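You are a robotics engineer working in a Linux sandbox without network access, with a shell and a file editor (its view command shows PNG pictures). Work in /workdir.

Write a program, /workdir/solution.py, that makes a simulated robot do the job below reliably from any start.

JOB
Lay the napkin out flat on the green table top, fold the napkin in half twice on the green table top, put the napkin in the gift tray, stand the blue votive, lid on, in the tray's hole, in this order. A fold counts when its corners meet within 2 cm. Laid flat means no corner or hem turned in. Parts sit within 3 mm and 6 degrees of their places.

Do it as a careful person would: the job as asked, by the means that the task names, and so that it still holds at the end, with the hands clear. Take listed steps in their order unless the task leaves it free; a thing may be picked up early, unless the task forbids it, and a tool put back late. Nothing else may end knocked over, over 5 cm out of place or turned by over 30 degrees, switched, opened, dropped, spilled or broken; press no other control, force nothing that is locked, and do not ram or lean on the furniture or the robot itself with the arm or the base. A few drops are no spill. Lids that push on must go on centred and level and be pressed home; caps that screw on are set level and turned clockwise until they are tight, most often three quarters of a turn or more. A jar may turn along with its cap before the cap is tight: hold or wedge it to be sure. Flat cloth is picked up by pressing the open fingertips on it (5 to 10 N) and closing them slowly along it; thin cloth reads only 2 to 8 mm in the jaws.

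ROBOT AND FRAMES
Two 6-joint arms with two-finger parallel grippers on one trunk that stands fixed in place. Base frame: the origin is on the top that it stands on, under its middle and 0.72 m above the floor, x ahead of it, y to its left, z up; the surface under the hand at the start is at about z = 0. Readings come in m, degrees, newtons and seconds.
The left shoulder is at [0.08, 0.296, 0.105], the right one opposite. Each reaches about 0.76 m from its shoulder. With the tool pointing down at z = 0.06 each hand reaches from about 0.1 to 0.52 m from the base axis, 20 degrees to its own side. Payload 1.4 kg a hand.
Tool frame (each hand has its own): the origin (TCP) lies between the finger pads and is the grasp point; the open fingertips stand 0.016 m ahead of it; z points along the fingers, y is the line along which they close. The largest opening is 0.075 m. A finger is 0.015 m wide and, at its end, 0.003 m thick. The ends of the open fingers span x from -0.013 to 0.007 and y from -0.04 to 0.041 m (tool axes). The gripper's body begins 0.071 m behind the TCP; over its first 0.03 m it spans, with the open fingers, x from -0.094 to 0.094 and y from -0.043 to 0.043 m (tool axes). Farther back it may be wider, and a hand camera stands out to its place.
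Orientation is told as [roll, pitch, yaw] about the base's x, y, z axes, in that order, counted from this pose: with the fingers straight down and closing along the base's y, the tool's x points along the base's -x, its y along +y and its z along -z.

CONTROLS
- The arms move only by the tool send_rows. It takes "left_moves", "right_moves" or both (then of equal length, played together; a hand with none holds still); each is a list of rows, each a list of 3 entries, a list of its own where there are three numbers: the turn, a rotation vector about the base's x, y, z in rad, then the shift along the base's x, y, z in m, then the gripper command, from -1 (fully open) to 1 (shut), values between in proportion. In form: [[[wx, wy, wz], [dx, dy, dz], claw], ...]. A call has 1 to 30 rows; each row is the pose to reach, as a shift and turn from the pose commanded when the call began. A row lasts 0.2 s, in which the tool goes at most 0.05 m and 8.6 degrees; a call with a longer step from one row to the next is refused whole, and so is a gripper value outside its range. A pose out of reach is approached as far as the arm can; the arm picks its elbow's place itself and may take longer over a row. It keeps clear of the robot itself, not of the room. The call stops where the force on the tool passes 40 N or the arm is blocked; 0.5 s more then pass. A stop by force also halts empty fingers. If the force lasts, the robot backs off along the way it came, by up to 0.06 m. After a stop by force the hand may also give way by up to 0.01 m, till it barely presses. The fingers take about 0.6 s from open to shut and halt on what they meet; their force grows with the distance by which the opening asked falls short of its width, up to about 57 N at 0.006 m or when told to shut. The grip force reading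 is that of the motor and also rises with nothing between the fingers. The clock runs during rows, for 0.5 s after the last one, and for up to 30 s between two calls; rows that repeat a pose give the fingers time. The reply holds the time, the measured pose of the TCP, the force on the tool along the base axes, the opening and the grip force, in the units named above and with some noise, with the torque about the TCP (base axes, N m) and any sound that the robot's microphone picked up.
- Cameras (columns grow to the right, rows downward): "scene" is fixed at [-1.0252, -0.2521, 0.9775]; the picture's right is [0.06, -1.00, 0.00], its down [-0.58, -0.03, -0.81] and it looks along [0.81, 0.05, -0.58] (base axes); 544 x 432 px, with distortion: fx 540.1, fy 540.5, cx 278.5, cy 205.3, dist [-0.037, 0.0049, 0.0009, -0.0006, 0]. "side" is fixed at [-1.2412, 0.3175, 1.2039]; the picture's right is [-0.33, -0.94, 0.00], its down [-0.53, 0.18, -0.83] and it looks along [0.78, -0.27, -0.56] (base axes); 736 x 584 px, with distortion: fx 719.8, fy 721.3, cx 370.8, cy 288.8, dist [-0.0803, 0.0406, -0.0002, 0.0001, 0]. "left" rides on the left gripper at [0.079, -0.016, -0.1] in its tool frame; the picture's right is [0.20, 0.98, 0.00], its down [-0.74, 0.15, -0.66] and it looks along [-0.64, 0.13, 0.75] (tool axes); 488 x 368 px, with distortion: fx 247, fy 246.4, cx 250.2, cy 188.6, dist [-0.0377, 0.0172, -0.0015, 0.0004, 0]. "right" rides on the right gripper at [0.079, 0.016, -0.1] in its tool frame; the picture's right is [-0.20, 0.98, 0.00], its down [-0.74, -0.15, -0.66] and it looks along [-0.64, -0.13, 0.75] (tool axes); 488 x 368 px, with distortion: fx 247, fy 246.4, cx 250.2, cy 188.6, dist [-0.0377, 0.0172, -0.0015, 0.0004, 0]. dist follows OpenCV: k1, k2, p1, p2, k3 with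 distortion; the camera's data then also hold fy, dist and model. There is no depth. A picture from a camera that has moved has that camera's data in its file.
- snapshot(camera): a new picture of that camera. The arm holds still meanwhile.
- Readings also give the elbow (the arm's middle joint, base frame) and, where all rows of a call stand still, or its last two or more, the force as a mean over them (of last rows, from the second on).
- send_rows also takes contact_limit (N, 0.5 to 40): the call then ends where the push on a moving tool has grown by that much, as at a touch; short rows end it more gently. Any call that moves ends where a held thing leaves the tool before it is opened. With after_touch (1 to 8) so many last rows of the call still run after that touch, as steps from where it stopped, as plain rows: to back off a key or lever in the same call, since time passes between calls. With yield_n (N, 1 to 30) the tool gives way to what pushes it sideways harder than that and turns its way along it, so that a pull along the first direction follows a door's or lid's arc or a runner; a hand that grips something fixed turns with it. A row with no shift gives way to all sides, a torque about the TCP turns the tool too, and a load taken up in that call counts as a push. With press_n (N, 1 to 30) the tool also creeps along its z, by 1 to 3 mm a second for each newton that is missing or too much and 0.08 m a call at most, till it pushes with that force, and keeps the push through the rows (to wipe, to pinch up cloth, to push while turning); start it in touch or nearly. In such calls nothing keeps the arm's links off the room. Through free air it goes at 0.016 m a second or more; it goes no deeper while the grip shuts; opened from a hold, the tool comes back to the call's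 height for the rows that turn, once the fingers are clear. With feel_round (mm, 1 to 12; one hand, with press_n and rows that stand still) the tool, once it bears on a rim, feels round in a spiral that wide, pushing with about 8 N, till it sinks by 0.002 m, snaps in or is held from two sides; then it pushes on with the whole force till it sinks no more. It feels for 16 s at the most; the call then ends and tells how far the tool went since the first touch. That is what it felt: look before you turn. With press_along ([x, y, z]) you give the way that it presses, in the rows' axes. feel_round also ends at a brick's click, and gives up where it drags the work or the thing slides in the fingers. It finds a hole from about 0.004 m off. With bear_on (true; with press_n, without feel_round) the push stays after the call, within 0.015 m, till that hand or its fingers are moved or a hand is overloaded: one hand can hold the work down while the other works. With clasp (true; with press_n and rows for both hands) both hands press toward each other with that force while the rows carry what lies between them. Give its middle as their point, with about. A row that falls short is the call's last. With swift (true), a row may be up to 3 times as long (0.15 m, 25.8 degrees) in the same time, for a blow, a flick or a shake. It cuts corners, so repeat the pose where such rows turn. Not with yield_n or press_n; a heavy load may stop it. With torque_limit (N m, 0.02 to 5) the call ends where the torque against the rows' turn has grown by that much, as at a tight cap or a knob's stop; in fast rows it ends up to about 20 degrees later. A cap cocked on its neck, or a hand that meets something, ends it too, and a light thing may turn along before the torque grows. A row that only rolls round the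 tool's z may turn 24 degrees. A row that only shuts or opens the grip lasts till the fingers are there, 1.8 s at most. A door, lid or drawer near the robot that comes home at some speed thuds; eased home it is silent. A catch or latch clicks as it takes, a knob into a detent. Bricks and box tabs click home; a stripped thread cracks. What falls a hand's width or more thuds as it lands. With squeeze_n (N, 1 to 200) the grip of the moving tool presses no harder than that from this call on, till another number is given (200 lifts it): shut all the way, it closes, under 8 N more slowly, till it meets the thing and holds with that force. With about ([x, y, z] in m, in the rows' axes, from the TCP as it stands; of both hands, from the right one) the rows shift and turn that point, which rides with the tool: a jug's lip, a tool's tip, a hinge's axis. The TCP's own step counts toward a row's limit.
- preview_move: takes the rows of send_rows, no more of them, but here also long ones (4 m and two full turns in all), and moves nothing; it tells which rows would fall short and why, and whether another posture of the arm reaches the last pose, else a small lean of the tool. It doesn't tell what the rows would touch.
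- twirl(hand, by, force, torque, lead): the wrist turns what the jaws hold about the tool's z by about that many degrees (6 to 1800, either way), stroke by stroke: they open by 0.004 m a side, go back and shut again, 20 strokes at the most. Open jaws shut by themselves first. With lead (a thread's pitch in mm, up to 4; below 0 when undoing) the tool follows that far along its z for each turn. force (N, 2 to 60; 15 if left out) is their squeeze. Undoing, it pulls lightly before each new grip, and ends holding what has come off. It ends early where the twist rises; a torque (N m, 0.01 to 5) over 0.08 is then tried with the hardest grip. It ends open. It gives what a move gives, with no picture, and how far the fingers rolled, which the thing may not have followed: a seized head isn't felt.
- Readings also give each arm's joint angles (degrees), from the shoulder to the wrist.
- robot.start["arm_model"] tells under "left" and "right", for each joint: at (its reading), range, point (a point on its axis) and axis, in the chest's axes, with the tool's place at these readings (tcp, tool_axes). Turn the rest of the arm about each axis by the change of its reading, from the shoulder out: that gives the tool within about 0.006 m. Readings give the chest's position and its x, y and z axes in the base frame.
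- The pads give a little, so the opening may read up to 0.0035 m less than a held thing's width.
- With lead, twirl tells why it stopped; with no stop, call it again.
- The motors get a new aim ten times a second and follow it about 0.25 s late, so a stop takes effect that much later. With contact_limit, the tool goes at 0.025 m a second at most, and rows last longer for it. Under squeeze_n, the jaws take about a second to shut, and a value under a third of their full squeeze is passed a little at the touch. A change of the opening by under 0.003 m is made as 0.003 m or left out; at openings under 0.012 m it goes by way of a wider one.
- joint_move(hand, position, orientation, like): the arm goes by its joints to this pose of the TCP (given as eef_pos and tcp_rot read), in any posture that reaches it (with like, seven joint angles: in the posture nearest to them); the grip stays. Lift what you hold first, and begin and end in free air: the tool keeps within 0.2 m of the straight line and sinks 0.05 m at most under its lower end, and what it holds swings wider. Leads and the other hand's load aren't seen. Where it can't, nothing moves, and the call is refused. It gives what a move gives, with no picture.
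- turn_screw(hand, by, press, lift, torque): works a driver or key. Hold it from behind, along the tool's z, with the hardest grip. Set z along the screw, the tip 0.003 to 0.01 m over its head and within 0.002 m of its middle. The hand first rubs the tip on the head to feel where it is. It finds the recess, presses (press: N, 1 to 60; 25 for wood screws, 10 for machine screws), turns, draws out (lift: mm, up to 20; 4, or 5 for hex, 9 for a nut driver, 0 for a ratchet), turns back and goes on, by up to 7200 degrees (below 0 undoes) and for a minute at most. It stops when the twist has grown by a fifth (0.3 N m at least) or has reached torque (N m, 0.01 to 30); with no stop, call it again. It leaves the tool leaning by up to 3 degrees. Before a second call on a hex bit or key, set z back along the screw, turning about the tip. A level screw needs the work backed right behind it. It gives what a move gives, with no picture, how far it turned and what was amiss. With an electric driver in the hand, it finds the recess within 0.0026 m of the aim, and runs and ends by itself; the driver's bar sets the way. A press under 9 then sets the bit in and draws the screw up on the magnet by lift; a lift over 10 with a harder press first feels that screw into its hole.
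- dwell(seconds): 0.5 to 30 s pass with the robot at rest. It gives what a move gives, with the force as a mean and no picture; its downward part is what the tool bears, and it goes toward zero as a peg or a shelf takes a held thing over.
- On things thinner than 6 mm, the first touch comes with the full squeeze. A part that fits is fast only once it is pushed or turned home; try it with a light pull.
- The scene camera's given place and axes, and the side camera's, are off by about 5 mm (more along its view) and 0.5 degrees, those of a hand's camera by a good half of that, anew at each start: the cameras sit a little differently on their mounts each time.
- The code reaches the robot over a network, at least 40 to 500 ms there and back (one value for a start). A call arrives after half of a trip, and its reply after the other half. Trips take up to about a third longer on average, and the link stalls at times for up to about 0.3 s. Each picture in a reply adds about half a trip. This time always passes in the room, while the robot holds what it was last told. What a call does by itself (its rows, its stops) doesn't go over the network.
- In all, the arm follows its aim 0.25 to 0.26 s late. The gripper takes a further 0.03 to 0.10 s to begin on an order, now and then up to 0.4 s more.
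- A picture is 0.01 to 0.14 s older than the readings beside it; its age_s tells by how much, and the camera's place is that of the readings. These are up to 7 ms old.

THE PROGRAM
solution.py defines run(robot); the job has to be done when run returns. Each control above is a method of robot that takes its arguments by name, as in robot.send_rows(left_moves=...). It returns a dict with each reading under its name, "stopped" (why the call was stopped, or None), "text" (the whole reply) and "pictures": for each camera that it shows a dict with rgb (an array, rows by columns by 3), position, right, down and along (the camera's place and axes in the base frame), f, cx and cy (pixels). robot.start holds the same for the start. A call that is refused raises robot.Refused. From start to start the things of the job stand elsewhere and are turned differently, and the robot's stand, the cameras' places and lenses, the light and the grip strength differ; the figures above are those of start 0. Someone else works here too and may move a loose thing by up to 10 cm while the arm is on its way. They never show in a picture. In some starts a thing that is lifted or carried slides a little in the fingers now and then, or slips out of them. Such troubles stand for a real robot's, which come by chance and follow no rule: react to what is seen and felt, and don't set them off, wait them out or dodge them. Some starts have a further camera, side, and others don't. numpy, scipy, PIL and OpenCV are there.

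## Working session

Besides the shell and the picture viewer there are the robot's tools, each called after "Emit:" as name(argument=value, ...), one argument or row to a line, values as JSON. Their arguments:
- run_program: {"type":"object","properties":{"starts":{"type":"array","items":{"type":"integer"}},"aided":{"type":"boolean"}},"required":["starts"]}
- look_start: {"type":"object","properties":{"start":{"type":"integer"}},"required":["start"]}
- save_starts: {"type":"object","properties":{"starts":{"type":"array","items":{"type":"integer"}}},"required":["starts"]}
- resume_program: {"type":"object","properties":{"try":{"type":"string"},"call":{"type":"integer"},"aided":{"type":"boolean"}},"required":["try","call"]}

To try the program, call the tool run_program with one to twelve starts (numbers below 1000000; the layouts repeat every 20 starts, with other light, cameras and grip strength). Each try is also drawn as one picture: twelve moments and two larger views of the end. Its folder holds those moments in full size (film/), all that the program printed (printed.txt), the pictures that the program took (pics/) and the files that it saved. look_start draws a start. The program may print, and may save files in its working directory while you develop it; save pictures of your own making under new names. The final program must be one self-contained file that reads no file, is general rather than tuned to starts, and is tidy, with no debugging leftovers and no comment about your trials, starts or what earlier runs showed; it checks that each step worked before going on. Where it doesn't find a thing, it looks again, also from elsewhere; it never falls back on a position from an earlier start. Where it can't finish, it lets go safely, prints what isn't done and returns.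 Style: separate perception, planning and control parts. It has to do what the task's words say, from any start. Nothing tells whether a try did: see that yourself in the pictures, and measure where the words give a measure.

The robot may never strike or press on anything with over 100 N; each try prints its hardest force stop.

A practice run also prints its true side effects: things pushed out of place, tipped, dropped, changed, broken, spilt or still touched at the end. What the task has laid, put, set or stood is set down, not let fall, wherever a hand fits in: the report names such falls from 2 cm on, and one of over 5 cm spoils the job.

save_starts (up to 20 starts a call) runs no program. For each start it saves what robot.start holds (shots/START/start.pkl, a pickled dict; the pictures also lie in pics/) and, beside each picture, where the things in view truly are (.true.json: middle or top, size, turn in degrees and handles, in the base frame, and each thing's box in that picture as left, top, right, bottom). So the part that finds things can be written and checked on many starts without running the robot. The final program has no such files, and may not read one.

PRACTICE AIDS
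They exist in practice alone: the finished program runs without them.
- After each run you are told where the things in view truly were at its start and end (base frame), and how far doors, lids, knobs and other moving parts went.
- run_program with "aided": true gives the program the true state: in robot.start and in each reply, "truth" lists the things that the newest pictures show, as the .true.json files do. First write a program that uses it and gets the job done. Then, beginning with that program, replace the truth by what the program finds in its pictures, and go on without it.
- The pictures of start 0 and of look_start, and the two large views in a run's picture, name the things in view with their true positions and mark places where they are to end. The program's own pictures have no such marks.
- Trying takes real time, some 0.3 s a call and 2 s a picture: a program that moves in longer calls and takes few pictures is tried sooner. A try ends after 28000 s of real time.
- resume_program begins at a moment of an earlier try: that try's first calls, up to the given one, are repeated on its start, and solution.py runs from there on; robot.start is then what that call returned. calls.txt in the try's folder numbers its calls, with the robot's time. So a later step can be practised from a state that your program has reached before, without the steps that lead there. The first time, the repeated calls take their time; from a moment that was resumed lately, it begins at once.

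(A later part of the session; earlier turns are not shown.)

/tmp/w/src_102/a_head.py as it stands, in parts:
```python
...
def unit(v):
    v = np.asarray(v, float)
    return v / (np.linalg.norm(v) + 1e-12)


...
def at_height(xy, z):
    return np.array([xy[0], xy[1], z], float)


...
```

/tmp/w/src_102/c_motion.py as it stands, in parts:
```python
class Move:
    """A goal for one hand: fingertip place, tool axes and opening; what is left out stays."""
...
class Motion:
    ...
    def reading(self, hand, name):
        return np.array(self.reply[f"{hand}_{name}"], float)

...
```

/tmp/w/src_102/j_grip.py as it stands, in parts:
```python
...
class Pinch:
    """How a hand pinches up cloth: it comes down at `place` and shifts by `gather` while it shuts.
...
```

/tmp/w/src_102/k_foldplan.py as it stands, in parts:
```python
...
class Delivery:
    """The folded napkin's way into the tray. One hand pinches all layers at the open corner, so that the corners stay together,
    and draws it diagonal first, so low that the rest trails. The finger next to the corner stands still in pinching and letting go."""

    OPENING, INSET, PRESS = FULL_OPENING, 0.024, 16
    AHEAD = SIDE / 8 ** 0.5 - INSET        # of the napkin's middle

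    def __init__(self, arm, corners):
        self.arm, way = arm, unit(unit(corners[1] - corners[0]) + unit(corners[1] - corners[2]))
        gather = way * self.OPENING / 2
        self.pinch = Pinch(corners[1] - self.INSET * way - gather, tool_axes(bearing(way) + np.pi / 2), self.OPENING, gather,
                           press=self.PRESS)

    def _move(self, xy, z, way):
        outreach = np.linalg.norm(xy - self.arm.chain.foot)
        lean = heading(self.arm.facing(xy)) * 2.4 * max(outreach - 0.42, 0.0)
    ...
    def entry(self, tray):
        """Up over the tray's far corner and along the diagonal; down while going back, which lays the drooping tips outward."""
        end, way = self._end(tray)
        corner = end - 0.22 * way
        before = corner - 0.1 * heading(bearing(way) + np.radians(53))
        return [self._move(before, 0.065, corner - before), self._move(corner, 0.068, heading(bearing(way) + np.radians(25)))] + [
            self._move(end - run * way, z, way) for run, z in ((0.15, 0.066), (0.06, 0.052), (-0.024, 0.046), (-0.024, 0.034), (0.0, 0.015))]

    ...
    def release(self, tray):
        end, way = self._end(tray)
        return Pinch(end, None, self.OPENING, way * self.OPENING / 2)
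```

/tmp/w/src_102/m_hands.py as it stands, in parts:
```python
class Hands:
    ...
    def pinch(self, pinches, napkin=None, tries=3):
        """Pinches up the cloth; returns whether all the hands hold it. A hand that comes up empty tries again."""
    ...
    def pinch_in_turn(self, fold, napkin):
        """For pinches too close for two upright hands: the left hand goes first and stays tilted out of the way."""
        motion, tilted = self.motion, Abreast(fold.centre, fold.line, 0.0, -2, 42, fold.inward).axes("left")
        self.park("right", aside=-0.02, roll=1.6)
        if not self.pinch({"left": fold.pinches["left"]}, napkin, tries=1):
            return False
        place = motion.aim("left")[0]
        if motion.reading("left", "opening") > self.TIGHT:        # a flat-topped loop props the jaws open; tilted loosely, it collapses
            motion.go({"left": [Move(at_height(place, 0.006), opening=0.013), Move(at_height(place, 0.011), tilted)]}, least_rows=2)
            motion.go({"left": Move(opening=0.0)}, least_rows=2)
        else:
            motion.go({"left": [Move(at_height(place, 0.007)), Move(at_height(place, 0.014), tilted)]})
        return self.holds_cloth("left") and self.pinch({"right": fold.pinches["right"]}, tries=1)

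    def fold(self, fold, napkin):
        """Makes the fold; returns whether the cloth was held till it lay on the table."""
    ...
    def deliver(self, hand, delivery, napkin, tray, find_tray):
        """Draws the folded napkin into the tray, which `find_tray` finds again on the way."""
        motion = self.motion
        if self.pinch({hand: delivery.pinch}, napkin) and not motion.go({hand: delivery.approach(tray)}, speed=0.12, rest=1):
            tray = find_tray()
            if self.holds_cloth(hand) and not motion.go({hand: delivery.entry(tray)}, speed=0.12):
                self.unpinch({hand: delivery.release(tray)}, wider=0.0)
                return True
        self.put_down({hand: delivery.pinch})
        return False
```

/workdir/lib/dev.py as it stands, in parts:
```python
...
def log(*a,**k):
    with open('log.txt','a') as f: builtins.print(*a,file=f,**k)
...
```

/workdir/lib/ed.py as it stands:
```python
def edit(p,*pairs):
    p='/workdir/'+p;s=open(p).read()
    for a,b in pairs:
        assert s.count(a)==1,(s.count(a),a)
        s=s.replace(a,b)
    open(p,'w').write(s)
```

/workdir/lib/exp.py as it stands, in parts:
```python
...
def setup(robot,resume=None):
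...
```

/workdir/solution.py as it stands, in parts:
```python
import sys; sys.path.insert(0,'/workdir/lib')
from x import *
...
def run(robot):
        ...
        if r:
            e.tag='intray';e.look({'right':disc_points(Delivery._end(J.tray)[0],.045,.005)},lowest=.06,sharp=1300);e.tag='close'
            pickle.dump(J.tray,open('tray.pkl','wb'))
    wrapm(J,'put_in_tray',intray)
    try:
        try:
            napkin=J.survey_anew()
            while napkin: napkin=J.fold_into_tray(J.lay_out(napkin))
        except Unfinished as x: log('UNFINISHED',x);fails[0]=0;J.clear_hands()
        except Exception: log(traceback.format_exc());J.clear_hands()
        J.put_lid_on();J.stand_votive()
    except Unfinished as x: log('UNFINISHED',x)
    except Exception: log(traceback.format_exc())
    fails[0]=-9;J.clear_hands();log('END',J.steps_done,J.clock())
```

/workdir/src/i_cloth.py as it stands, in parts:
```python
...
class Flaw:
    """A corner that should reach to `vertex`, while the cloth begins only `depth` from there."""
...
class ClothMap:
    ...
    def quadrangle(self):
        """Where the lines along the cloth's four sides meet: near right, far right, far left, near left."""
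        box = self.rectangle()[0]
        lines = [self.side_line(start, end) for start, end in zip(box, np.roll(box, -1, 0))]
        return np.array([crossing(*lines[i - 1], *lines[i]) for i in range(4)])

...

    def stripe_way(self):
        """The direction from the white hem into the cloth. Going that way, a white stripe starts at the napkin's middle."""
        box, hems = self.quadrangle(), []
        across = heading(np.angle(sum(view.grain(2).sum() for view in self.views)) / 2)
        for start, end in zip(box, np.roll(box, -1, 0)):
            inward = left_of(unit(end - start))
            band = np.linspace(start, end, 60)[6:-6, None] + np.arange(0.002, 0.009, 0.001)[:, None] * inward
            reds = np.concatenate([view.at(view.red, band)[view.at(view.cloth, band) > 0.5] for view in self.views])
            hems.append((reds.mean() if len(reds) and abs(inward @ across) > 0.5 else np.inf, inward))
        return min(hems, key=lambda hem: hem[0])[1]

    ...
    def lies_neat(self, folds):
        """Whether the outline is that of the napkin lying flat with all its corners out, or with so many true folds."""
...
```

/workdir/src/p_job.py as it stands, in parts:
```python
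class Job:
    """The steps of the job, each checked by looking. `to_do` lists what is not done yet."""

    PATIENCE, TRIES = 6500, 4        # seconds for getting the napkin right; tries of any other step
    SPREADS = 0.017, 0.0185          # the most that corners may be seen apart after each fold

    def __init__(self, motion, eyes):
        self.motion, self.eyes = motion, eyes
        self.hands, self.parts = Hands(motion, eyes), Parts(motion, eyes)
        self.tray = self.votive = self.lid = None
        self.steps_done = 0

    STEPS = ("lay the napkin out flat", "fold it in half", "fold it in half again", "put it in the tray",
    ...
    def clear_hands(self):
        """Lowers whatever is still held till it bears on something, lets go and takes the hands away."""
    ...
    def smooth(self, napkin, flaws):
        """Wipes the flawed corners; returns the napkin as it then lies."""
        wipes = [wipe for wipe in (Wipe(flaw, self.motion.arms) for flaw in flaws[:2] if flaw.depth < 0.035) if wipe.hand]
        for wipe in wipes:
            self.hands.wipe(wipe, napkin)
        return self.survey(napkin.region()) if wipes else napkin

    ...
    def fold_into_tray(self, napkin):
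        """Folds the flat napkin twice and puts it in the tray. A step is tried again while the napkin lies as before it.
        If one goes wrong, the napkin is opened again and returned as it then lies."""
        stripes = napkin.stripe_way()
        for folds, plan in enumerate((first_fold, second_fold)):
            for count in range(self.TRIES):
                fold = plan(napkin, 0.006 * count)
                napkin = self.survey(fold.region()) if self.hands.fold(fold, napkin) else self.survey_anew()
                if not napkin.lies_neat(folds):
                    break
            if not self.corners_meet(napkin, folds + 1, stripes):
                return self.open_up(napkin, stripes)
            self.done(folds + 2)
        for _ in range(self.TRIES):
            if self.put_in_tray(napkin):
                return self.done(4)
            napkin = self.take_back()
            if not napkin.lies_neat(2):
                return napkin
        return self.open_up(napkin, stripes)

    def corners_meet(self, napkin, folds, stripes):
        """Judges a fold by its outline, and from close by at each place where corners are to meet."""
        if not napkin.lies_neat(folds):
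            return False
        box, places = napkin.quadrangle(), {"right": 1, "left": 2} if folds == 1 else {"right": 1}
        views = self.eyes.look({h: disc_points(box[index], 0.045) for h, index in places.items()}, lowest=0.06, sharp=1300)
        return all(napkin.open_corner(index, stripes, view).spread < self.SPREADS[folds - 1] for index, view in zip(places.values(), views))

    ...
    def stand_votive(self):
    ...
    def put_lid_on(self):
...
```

```bash
cd /workdir; cp -r src /tmp/w/src_102b; cat > /tmp/w/e1.py <<'EOF'
import sys; sys.path.insert(0,'/workdir/lib')
from ed import edit
edit('src/m_hands.py',
("""        if not self.pinch({"left": fold.pinches["left"]}, napkin, tries=1):
            return False
        place = motion.aim("left")[0]
        if motion.reading("left", "opening") > self.TIGHT:        # a flat-topped loop props the jaws open; tilted loosely, it collapses
            motion.go({"left": [Move(at_height(place, 0.006), opening=0.013), Move(at_height(place, 0.011), tilted)]}, least_rows=2)
            motion.go({"left": Move(opening=0.0)}, least_rows=2)
        else:
            motion.go({"left": [Move(at_height(place, 0.007)), Move(at_height(place, 0.014), tilted)]})
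""","""        if not self.pinch({"left": fold.pinches["left"]}, napkin, tries=1) or motion.reading("left", "opening") > self.TIGHT:
            return False
        place = motion.aim("left")[0]
        motion.go({"left": [Move(at_height(place, 0.007)), Move(at_height(place, 0.014), tilted)]})
"""),
("""delivery.entry(tray)}, speed=0.12):""","""delivery.entry(tray)}, speed=delivery.SPEEDS):"""))
edit('src/k_foldplan.py',
("""    OPENING, INSET, PRESS = FULL_OPENING, 0.024, 16
""","""    OPENING, INSET, PRESS = FULL_OPENING, 0.024, 16
    LOOP = 0.05                            # how much cloth such a pinch takes up
    SPEEDS = [0.12] * 5 + [0.06] * 2
"""),
("(-0.024, 0.046), (-0.024, 0.034), (0.0, 0.015))","(-0.03, 0.05), (-0.03, 0.038), (0.0, 0.014))"),
("Pinch(end, None, self.OPENING, way * self.OPENING / 2)","Pinch(end, None, self.LOOP, way * self.LOOP / 2)"))
edit('src/i_cloth.py',
("""    def stripe_way(self):""","""    def strip_tips(self):
        \"\"\"For a napkin that is folded once: the two corners on its open side, whose top layers tend to stand up.\"\"\"
        box = self.quadrangle()
        return [Flaw(box[i], unit(unit(box[i + 1] - box[i]) + unit(box[i - 1] - box[i])), 0.016) for i in (2, 1)]

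    def stripe_way(self):"""))
edit('src/p_job.py',
("SPREADS = 0.017, 0.0185          # the most that corners may be seen apart after each fold",
 "SPREADS = 0.0095, 0.015          # how far apart corners may be seen after each fold, while there is time to do it again"),
("""                if not napkin.lies_neat(folds):
                    break
            if not self.corners_meet""","""                if not self.corners_meet(napkin, folds, stripes):
                    break
            if folds == 0 and napkin.lies_neat(1):
                napkin = self.smooth(napkin, napkin.strip_tips())
            if not self.corners_meet"""),
("""        if not napkin.lies_neat(folds):
            return False
        box, places""","""        neat = napkin.lies_neat(folds)
        if not neat or folds == 0:
            return neat
        limit = np.interp(self.motion.reply["clock"] / self.PATIENCE, [0.6, 1.0], [self.SPREADS[folds - 1], 0.02])
        box, places"""),
(".spread < self.SPREADS[folds - 1] for",".spread < limit for"))
EOF
python3 /tmp/w/e1.py; cat lib/exp.py | head -70; cat > /tmp/w/driverP.py <<'EOF'
import sys; sys.path.insert(0,'/workdir/lib')
from x import *
import traceback, dev
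def run(robot):
    J=setup(robot);J.diagnose=False
    try:
        J.stand_votive();J.put_lid_on()
    except Unfinished as x: log('UNFINISHED',x);print('UNFINISHED',x)
    except Exception: log(traceback.format_exc());print(traceback.format_exc())
    J.clear_hands();log('END',J.steps_done,J.clock())
EOF
cp /tmp/w/driverP.py solution.py; python3 -c "
import sys; sys.path.insert(0,'lib'); import dev"
```

```text
"""development wrappers: logging of every step"""
from dev import *
import dev
L,Rr=HANDS
class Spy:
    def __init__(s,rb): s.rb=rb;s.start=rb.start;s.Refused=rb.Refused;s.n=0
    def __getattr__(s,k):
        f=getattr(s.rb,k)
        def g(**o):
            r=f(**o);s.n+=1
            st=r.get('stopped');short=[l for l in r.get('text','').split('\n') if 'short' in l or 'keep' in l or 'sound' in l.lower()]
            if (st and 'contact_limit' not in o) or short: log('   !',k,r.get('clock'),(st or '')[:160],[x[:200] for x in short])
            return r
        return g
def wrapm(obj,name,after,before=None):
    f=getattr(obj,name)
    def g(*a,**k):
        if before:before(*a,**k)
        r=f(*a,**k)
        if after:after(r,*a,**k)
        return r
    setattr(obj,name,g)
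def mm(x):return (1000*np.asarray(x)).round().astype(int).tolist()
def spread_of(P): return round(1000*cdist(P[:,:2],P[:,:2]).max())
def fold_gaps(P):
    d=np.linalg.norm(P[:,:2]-np.roll(P,-1,0)[:,:2],axis=1);return mm(d[::2] if d[::2].sum()<d[1::2].sum() else d[1::2])
def setup(robot,resume=None):
    st=robot.start;spy=Spy(robot);m=Motion(spy,MODEL)
    if st['clock']>0:
        K=pickle.load(open(f'/workdir/runs/{resume}/calib.pkl','rb'))
        for h in HANDS:
            o=m.reply[h+'_opening'];m.opening[h]=0 if o<.012 else o
        e=DevEyes.__new__(DevEyes);e.motion=m;e.shots=[];e.tag='';e.truth=st.get('truth');e.tints,room,e.calibration=K
        e.cameras=e.calibration.cameras;e.room=Room(room.table_back,[a.chain.foot for a in m.arms.values()])
        for h,a in e.calibration.arms.items():m.arms[h].offset,m.arms[h].base,m.arms[h].room=a.offset,a.base,e.room
        e.calibration.arms=m.arms
    else: e=DevEyes(m,st)
    J=Job(m,e);H=J.hands;P=J.parts;n=[0];clock=lambda:f"t{m.reply['clock']:.0f} #{spy.n}";K={};J.K=K;J.clock=clock
    def tr(r,c):
        for t in e.truth or []:
            if 'centre' in t:K[t['name'][-3:]]=t
    wrapm(e,'picture',tr)
    def pre(*a,**k): e.tag=f's{n[0]}';n[0]+=1
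    def sv(M,*a,**k):
        pickle.dump((e.tints,e.room,e.calibration),open('calib.pkl','wb'));T=K.get('kin');cs=M.corners();out=[]
        for c in cs:
            t='-'
            if T:
                Q=np.array(T['own_corners']);G=c.eye+(Q-c.eye)*((c.eye[2]-.001)/(c.eye[2]-Q[:,2:]));d=np.linalg.norm(G[:,:2]-c.point,axis=1)
                if d.min()<.012:t=int(d.argmin())
            if c.score>.2 or t!='-':out.append(f"{c.score:.2f}{'W' if c.hem else 'O'}{c.hemmed_side}:{t}")
        box=M.quadrangle()
        log('SURVEY',e.tag,clock(),'views',len(M.views),'area %.2f'%(M.area/SIDE**2),mm(np.linalg.norm(box-np.roll(box,-1,0),axis=1)),T and T['lies_open'],*out)
        if T:Q=np.array(T['own_corners']);log('    true',mm(Q),mm(np.linalg.norm(Q-np.roll(Q,-1,0),axis=1)),spread_of(Q))
        e.tag='close'
    wrapm(J,'survey',sv,pre)
    def pl(r,ps,*a):
        for h,p in ps.items():log('   pinch',h[0],clock(),mm(p.place),'lean %.0f yaw %.0f'%(np.degrees(np.arcsin(p.axes[2,0])),np.degrees(yaw_of(p.axes))),'tip',mm(m.tip(h)[0]),m.reply[h+'_opening'],'tilt',tilt(h),'OK' if r else 'FAIL')
    wrapm(H,'pinch',lambda r,ps,*a,**k:pl(r,ps))
    def tilt(h):return round(float(np.degrees(np.arcsin(m.tip(h)[1][2,1]))),1)
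    def td(r,ps):
        for h,p in ps.items():log('   down',h[0],'miss',(1000*(m.tip(h)[0]-tip_over(p.place,.006,p.axes))).round(1).tolist(),'lead',mm(m.aim(h)[0]-tip_over(p.place,.006,p.axes))[:2],'tilt',tilt(h))
    wrapm(H,'touch_down',td)
    def la0(h,p,*a):p.was=p.place.copy()
    wrapm(H,'look_again',lambda r,h,p,*a:(r or log('   moved',h),p.stripes is None or log('   snap',h[0],(1000*(p.place-p.was)).round(1))),la0);wrapm(H,'hover',lambda r,ps:r or log('   no hover'))
    def sp(s,*a):
        log('SPREAD',''.join('C' if x.corner else 'p' for x in s.holds),'promise %.2f whole %d trail %.0f cost %.2f'%(s.promise,s.whole,s.lay.trail+s.lay.turned,s.carry.cost),
            [mm(x.point) for x in s.holds],'askew',[round(np.degrees(wrap(yaw_of(s.carry.take[h].axes)+np.pi/2-x.line,np.pi))) for h,x in zip(s.lay.hands,s.holds)])
    wrapm(H,'spread',lambda r,*a:r or log(' spread FAILED',clock()),sp)
    def top(r,stages,**k):
```

Emit:
run_program(
  starts=[187,189,192,195,200,201,202,203,204,217,218,213],
  aided=true,
)

```text
start 187: the program ran to its end; ended at 186 s after 119 calls; force stops 0; side effects: none; picture: runs/103_start187/film.png
truly, at the start (base frame, m): napkin middle [0.231, -0.043, 0.017], its own corners [[0.237, 0.052, 0.001], [0.303, -0.024, 0.004], [0.212, -0.098, 0.024], [0.261, -0.015, 0.035]], 23% lying open; green table top top [0.199, -0.32, 0.0], turned 90.0 degrees; gift tray top [0.21, -0.707, 0.005], turned 90.0 degrees; votive candle middle [0.05, -0.543, 0.027], turned -108.0 degrees; votive lid middle [0.012, -0.777, 0.015], turned -164.0 degrees; gift tray middle [0.21, -0.67, 0.014], turned -90.0 degrees; door lever middle [0.472, 0.561, 0.301], turned to -0.0 degrees (shut 0.0, open 40.0)
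truly, at the end (base frame, m): napkin middle [0.231, -0.043, 0.017], its own corners [[0.237, 0.052, 0.001], [0.303, -0.024, 0.004], [0.212, -0.098, 0.024], [0.261, -0.015, 0.035]], 23% lying open; gift tray top [0.21, -0.707, 0.005], turned 90.0 degrees; votive candle middle [0.079, -0.468, 0.027], turned -149.0 degrees; votive lid middle [0.012, -0.777, 0.015], turned -164.0 degrees; gift tray middle [0.21, -0.67, 0.014], turned -90.0 degrees; door lever middle [0.472, 0.561, 0.301], turned to -0.0 degrees (shut 0.0, open 40.0)
truly, parts that move: door lever turns from 0 (shut) to 40 (open) degrees: -0 at the start, -0 to -0 on the way, -0 at the end; left window handle turns from 0 (shut) to 90 (open) degrees: 0 at the start, 0 to 0 on the way, 0 at the end
UNFINISHED the votive was not found

start 189: the program ran to its end; ended at 183 s after 85 calls; force stops 0; side effects: none; picture: runs/103_start189/film.png
truly, at the start (base frame, m): napkin middle [0.151, 0.006, 0.016], its own corners [[0.123, 0.09, 0.001], [0.212, 0.055, 0.011], [0.161, -0.067, 0.027], [0.189, 0.037, 0.009]], 23% lying open; green table top top [0.198, -0.32, 0.0], turned 90.0 degrees; gift tray top [0.21, -0.707, 0.005], turned 90.0 degrees; votive candle middle [0.017, -0.524, 0.027], turned -158.0 degrees; votive lid middle [0.022, -0.663, 0.015], turned 148.0 degrees; gift tray middle [0.21, -0.67, 0.014], turned -90.0 degrees; door lever middle [0.472, 0.561, 0.301], turned to -0.0 degrees (shut 0.0, open 40.0)
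truly, at the end (base frame, m): napkin middle [0.151, 0.006, 0.016], its own corners [[0.123, 0.09, 0.001], [0.212, 0.055, 0.011], [0.161, -0.067, 0.027], [0.189, 0.037, 0.009]], 23% lying open; gift tray top [0.21, -0.707, 0.005], turned 90.0 degrees; votive candle middle [0.211, -0.566, 0.032], turned -114.0 degrees; votive lid middle [0.022, -0.663, 0.015], turned 148.0 degrees; gift tray middle [0.21, -0.67, 0.014], turned -90.0 degrees; door lever middle [0.472, 0.561, 0.301], turned to -0.0 degrees (shut 0.0, open 40.0)
truly, parts that move: door lever turns from 0 (shut) to 40 (open) degrees: -0 at the start, -0 to -0 on the way, -0 at the end
UNFINISHED the votive would not go into the hole

start 192: the program ran to its end; ended at 166 s after 91 calls; force stops 0; side effects: none; picture: runs/103_start192/film.png
truly, at the start (base frame, m): napkin middle [0.188, -0.05, 0.02], its own corners [[0.196, 0.054, 0.001], [0.259, -0.029, 0.002], [0.159, -0.112, 0.031], [0.248, -0.025, 0.032]], 22% lying open; green table top top [0.199, -0.32, 0.0], turned 90.0 degrees; gift tray top [0.21, -0.707, 0.005], turned 90.0 degrees; votive candle middle [0.036, -0.545, 0.027], turned 51.0 degrees; votive lid middle [0.033, -0.699, 0.015], turned 88.0 degrees; gift tray middle [0.21, -0.67, 0.014], turned -90.0 degrees; door lever middle [0.472, 0.561, 0.301], turned to -0.0 degrees (shut 0.0, open 40.0)
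truly, at the end (base frame, m): napkin middle [0.188, -0.05, 0.02], its own corners [[0.196, 0.054, 0.001], [0.259, -0.029, 0.002], [0.159, -0.112, 0.031], [0.248, -0.025, 0.032]], 22% lying open; green table top top [0.199, -0.32, 0.0], turned 90.0 degrees; gift tray top [0.21, -0.707, 0.005], turned 90.0 degrees; votive candle middle [0.211, -0.567, 0.032], turned 95.0 degrees; votive lid middle [0.033, -0.699, 0.015], turned 88.0 degrees; gift tray middle [0.21, -0.67, 0.014], turned -90.0 degrees; door lever middle [0.472, 0.561, 0.301], turned to -0.0 degrees (shut 0.0, open 40.0)
truly, parts that move: door lever turns from 0 (shut) to 40 (open) degrees: -0 at the start, -0 to -0 on the way, -0 at the end
UNFINISHED the votive would not go into the hole

start 195: the program ran to its end; ended at 144 s after 87 calls; force stops 0; side effects: none; picture: runs/103_start195/film.png
truly, at the start (base frame, m): napkin middle [0.171, 0.011, 0.019], its own corners [[0.202, 0.099, 0.001], [0.246, 0.009, 0.006], [0.138, -0.023, 0.036], [0.218, 0.035, 0.046]], 22% lying open; green table top top [0.199, -0.32, 0.0], turned 90.0 degrees; gift tray top [0.21, -0.707, 0.005], turned 90.0 degrees; votive candle middle [0.031, -0.661, 0.027], turned -30.0 degrees; votive lid middle [0.039, -0.745, 0.015], turned 91.0 degrees; gift tray middle [0.21, -0.67, 0.014], turned -90.0 degrees; door lever middle [0.472, 0.561, 0.301], turned to -0.0 degrees (shut 0.0, open 40.0)
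truly, at the end (base frame, m): napkin middle [0.171, 0.011, 0.019], its own corners [[0.202, 0.099, 0.001], [0.246, 0.009, 0.006], [0.138, -0.023, 0.036], [0.218, 0.035, 0.046]], 22% lying open; green table top top [0.199, -0.32, 0.0], turned 90.0 degrees; gift tray top [0.21, -0.707, 0.005], turned 90.0 degrees; votive candle middle [0.211, -0.566, 0.032], turned -4.0 degrees; votive lid middle [0.039, -0.745, 0.015], turned 91.0 degrees; gift tray middle [0.21, -0.67, 0.014], turned -90.0 degrees; door lever middle [0.472, 0.561, 0.301], turned to -0.0 degrees (shut 0.0, open 40.0)
truly, parts that move: door lever turns from 0 (shut) to 40 (open) degrees: -0 at the start, -0 to -0 on the way, -0 at the end
UNFINISHED the votive would not go into the hole

start 200: the program ran to its end; ended at 163 s after 85 calls; force stops 0; side effects: none; picture: runs/103_start200/film.png
truly, at the start (base frame, m): napkin middle [0.152, -0.068, 0.019], its own corners [[0.138, 0.032, 0.001], [0.22, -0.03, 0.001], [0.109, -0.098, 0.022], [0.199, -0.034, 0.025]], 21% lying open; gift tray top [0.21, -0.707, 0.005], turned 90.0 degrees; votive candle middle [0.038, -0.537, 0.027], turned 33.0 degrees; votive lid middle [0.008, -0.628, 0.015], turned 96.0 degrees; gift tray middle [0.21, -0.67, 0.014], turned -90.0 degrees; door lever middle [0.472, 0.561, 0.301], turned to -0.0 degrees (shut 0.0, open 40.0)
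truly, at the end (base frame, m): napkin middle [0.152, -0.068, 0.019], its own corners [[0.138, 0.032, 0.001], [0.22, -0.03, 0.001], [0.109, -0.098, 0.022], [0.199, -0.034, 0.025]], 21% lying open; gift tray top [0.21, -0.707, 0.005], turned 90.0 degrees; votive candle middle [0.212, -0.567, 0.032], turned 64.0 degrees; votive lid middle [0.008, -0.628, 0.015], turned 96.0 degrees; gift tray middle [0.21, -0.67, 0.014], turned -90.0 degrees; door lever middle [0.472, 0.561, 0.301], turned to -0.0 degrees (shut 0.0, open 40.0)
truly, parts that move: door lever turns from 0 (shut) to 40 (open) degrees: -0 at the start, -0 to -0 on the way, -0 at the end
UNFINISHED the votive would not go into the hole

start 201: the program ran to its end; ended at 155 s after 81 calls; force stops 0; side effects: none; picture: runs/103_start201/film.png
truly, at the start (base frame, m): napkin middle [0.144, -0.031, 0.021], its own corners [[0.123, 0.062, 0.001], [0.207, 0.008, 0.002], [0.047, -0.11, 0.001], [0.143, 0.007, 0.045]], 20% lying open; green table top top [0.198, -0.32, 0.0], turned 90.0 degrees; gift tray top [0.21, -0.707, 0.005], turned 90.0 degrees; votive candle middle [0.014, -0.458, 0.027], turned -133.0 degrees; votive lid middle [0.032, -0.668, 0.015], turned 144.0 degrees; gift tray middle [0.21, -0.67, 0.014], turned -90.0 degrees; door lever middle [0.472, 0.561, 0.301], turned to -0.0 degrees (shut 0.0, open 40.0)
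truly, at the end (base frame, m): napkin middle [0.144, -0.031, 0.021], its own corners [[0.123, 0.062, 0.001], [0.207, 0.008, 0.002], [0.047, -0.11, 0.001], [0.143, 0.007, 0.045]], 20% lying open; gift tray top [0.21, -0.707, 0.005], turned 90.0 degrees; votive candle middle [0.211, -0.566, 0.032], turned -89.0 degrees; votive lid middle [0.032, -0.668, 0.015], turned 144.0 degrees; gift tray middle [0.21, -0.67, 0.014], turned -90.0 degrees; door lever middle [0.472, 0.561, 0.301], turned to -0.0 degrees (shut 0.0, open 40.0)
truly, parts that move: door lever turns from 0 (shut) to 40 (open) degrees: -0 at the start, -0 to -0 on the way, -0 at the end
UNFINISHED the votive would not go into the hole

start 202: the program ran to its end; ended at 134 s after 84 calls; force stops 0; side effects: none; picture: runs/103_start202/film.png
truly, at the start (base frame, m): napkin middle [0.128, -0.011, 0.017], its own corners [[0.082, 0.069, 0.001], [0.177, 0.042, 0.006], [0.096, -0.086, 0.018], [0.124, 0.049, 0.047]], 21% lying open; green table top top [0.198, -0.32, 0.0], turned 90.0 degrees; gift tray top [0.21, -0.707, 0.005], turned 90.0 degrees; votive candle middle [0.02, -0.573, 0.027], turned -45.0 degrees; votive lid middle [0.023, -0.671, 0.015], turned -4.0 degrees; gift tray middle [0.21, -0.67, 0.014], turned -90.0 degrees; door lever middle [0.472, 0.561, 0.301], turned to -0.0 degrees (shut 0.0, open 40.0)
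truly, at the end (base frame, m): napkin middle [0.128, -0.011, 0.017], its own corners [[0.082, 0.069, 0.001], [0.177, 0.042, 0.006], [0.096, -0.086, 0.018], [0.124, 0.049, 0.047]], 21% lying open; green table top top [0.198, -0.32, 0.0], turned 90.0 degrees; gift tray top [0.21, -0.707, 0.005], turned 90.0 degrees; votive candle middle [0.211, -0.567, 0.032], turned -11.0 degrees; votive lid middle [0.023, -0.671, 0.015], turned -4.0 degrees; gift tray middle [0.21, -0.67, 0.014], turned -90.0 degrees; door lever middle [0.472, 0.561, 0.301], turned to -0.0 degrees (shut 0.0, open 40.0)
truly, parts that move: door lever turns from 0 (shut) to 40 (open) degrees: -0 at the start, -0 to -0 on the way, -0 at the end; left window handle turns from 0 (shut) to 90 (open) degrees: 0 at the start, 0 to 0 on the way, 0 at the end
UNFINISHED the votive would not go into the hole

start 203: the program ran to its end; ended at 121 s after 83 calls; force stops 0; side effects: none; picture: runs/103_start203/film.png
truly, at the start (base frame, m): napkin middle [0.196, -0.052, 0.017], its own corners [[0.194, 0.058, 0.001], [0.266, -0.012, 0.001], [0.155, -0.088, 0.021], [0.281, -0.066, 0.001]], 24% lying open; green table top top [0.198, -0.32, 0.0], turned 90.0 degrees; gift tray top [0.21, -0.707, 0.005], turned 90.0 degrees; votive candle middle [0.023, -0.599, 0.027], turned -101.0 degrees; votive lid middle [0.05, -0.79, 0.015], turned -76.0 degrees; gift tray middle [0.21, -0.67, 0.014], turned -90.0 degrees; door lever middle [0.472, 0.561, 0.301], turned to -0.0 degrees (shut 0.0, open 40.0)
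truly, at the end (base frame, m): napkin middle [0.196, -0.052, 0.017], its own corners [[0.194, 0.058, 0.001], [0.266, -0.012, 0.001], [0.155, -0.088, 0.021], [0.281, -0.066, 0.001]], 24% lying open; green table top top [0.198, -0.32, 0.0], turned 90.0 degrees; gift tray top [0.21, -0.707, 0.005], turned 90.0 degrees; votive candle middle [0.154, -0.676, 0.032], turned 178.0 degrees; votive lid middle [0.05, -0.79, 0.015], turned -76.0 degrees; gift tray middle [0.21, -0.67, 0.014], turned -90.0 degrees; door lever middle [0.472, 0.561, 0.301], turned to -0.0 degrees (shut 0.0, open 40.0)
truly, parts that move: door lever turns from 0 (shut) to 40 (open) degrees: -0 at the start, -0 to -0 on the way, -0 at the end; left window handle turns from 0 (shut) to 90 (open) degrees: 0 at the start, 0 to 0 on the way, 0 at the end
UNFINISHED the votive was not found

start 204: the program ran to its end; ended at 140 s after 87 calls; force stops 0; side effects: none; picture: runs/103_start204/film.png
truly, at the start (base frame, m): napkin middle [0.128, -0.039, 0.018], its own corners [[0.075, 0.053, 0.001], [0.171, 0.023, 0.004], [0.099, -0.104, 0.029], [0.119, 0.004, 0.044]], 22% lying open; gift tray top [0.21, -0.707, 0.005], turned 90.0 degrees; votive candle middle [0.012, -0.444, 0.027], turned 179.0 degrees; votive lid middle [0.015, -0.761, 0.015], turned 158.0 degrees; gift tray middle [0.21, -0.67, 0.014], turned -90.0 degrees; door lever middle [0.472, 0.561, 0.301], turned to -0.0 degrees (shut 0.0, open 40.0)
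truly, at the end (base frame, m): napkin middle [0.128, -0.039, 0.018], its own corners [[0.075, 0.053, 0.001], [0.171, 0.023, 0.004], [0.099, -0.104, 0.029], [0.119, 0.004, 0.044]], 22% lying open; gift tray top [0.21, -0.707, 0.005], turned 90.0 degrees; votive candle middle [0.211, -0.566, 0.032], turned -138.0 degrees; votive lid middle [0.015, -0.761, 0.015], turned 158.0 degrees; gift tray middle [0.21, -0.67, 0.014], turned -90.0 degrees; door lever middle [0.472, 0.561, 0.301], turned to -0.0 degrees (shut 0.0, open 40.0)
truly, parts that move: door lever turns from 0 (shut) to 40 (open) degrees: -0 at the start, -0 to -0 on the way, -0 at the end
UNFINISHED the votive would not go into the hole

start 217: the program ran to its end; ended at 154 s after 86 calls; force stops 0; side effects: none; picture: runs/103_start217/film.png
truly, at the start (base frame, m): napkin middle [0.207, -0.013, 0.016], its own corners [[0.198, 0.092, 0.001], [0.278, 0.022, 0.002], [0.113, -0.07, 0.001], [0.294, -0.002, 0.016]], 25% lying open; green table top top [0.198, -0.32, 0.0], turned 90.0 degrees; gift tray top [0.21, -0.707, 0.005], turned 90.0 degrees; votive candle middle [0.054, -0.468, 0.027], turned -45.0 degrees; votive lid middle [0.031, -0.591, 0.015], turned 166.0 degrees; gift tray middle [0.21, -0.67, 0.014], turned -90.0 degrees; door lever middle [0.472, 0.561, 0.301], turned to -0.0 degrees (shut 0.0, open 40.0)
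truly, at the end (base frame, m): napkin middle [0.207, -0.013, 0.016], its own corners [[0.198, 0.092, 0.001], [0.278, 0.022, 0.002], [0.113, -0.07, 0.001], [0.294, -0.002, 0.016]], 25% lying open; green table top top [0.198, -0.32, 0.0], turned 90.0 degrees; gift tray top [0.21, -0.707, 0.005], turned 90.0 degrees; votive candle middle [0.212, -0.567, 0.032], turned -14.0 degrees; votive lid middle [0.031, -0.591, 0.015], turned 166.0 degrees; gift tray middle [0.21, -0.67, 0.014], turned -90.0 degrees; door lever middle [0.472, 0.561, 0.301], turned to -0.0 degrees (shut 0.0, open 40.0)
truly, parts that move: door lever turns from 0 (shut) to 40 (open) degrees: -0 at the start, -0 to -0 on the way, -0 at the end
UNFINISHED the votive would not go into the hole

start 218: the program ran to its end; ended at 138 s after 81 calls; force stops 0; side effects: none; picture: runs/103_start218/film.png
truly, at the start (base frame, m): napkin middle [0.203, -0.004, 0.02], its own corners [[0.184, 0.088, 0.001], [0.266, 0.024, 0.011], [0.19, -0.061, 0.037], [0.212, 0.029, 0.038]], 21% lying open; green table top top [0.198, -0.32, 0.0], turned 90.0 degrees; gift tray top [0.21, -0.707, 0.005], turned 90.0 degrees; votive candle middle [0.035, -0.573, 0.027], turned 56.0 degrees; votive lid middle [0.024, -0.724, 0.015], turned -78.0 degrees; gift tray middle [0.21, -0.67, 0.014], turned -90.0 degrees; door lever middle [0.472, 0.561, 0.301], turned to -0.0 degrees (shut 0.0, open 40.0)
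truly, at the end (base frame, m): napkin middle [0.203, -0.004, 0.02], its own corners [[0.184, 0.088, 0.001], [0.266, 0.024, 0.011], [0.19, -0.061, 0.037], [0.212, 0.029, 0.038]], 21% lying open; green table top top [0.198, -0.32, 0.0], turned 90.0 degrees; gift tray top [0.21, -0.707, 0.005], turned 90.0 degrees; votive candle middle [0.211, -0.566, 0.032], turned 86.0 degrees; votive lid middle [0.024, -0.724, 0.015], turned -78.0 degrees; gift tray middle [0.21, -0.67, 0.014], turned -90.0 degrees; door lever middle [0.472, 0.561, 0.301], turned to -0.0 degrees (shut 0.0, open 40.0)
truly, parts that move: door lever turns from 0 (shut) to 40 (open) degrees: -0 at the start, -0 to -0 on the way, -0 at the end
UNFINISHED the votive would not go into the hole

start 213: the program ran to its end; ended at 159 s after 85 calls; force stops 0; side effects: none; picture: runs/103_start213/film.png
truly, at the start (base frame, m): napkin middle [0.163, -0.025, 0.019], its own corners [[0.136, 0.062, 0.001], [0.214, 0.025, 0.003], [0.084, -0.108, 0.002], [0.152, 0.015, 0.047]], 20% lying open; green table top top [0.199, -0.32, 0.0], turned 90.0 degrees; gift tray top [0.21, -0.707, 0.005], turned 90.0 degrees; votive candle middle [0.04, -0.598, 0.027], turned 57.0 degrees; votive lid middle [0.01, -0.736, 0.015], turned -107.0 degrees; gift tray middle [0.21, -0.67, 0.014], turned -90.0 degrees; door lever middle [0.472, 0.561, 0.301], turned to -0.0 degrees (shut 0.0, open 40.0)
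truly, at the end (base frame, m): napkin middle [0.163, -0.025, 0.019], its own corners [[0.136, 0.062, 0.001], [0.214, 0.025, 0.003], [0.084, -0.108, 0.002], [0.152, 0.015, 0.047]], 20% lying open; green table top top [0.199, -0.32, 0.0], turned 90.0 degrees; gift tray top [0.21, -0.707, 0.005], turned 90.0 degrees; votive candle middle [0.211, -0.567, 0.032], turned 87.0 degrees; votive lid middle [0.01, -0.736, 0.015], turned -107.0 degrees; gift tray middle [0.21, -0.67, 0.014], turned -90.0 degrees; door lever middle [0.472, 0.561, 0.301], turned to -0.0 degrees (shut 0.0, open 40.0)
truly, parts that move: door lever turns from 0 (shut) to 40 (open) degrees: -0 at the start, -0 to -0 on the way, -0 at the end
UNFINISHED the votive would not go into the hole
```

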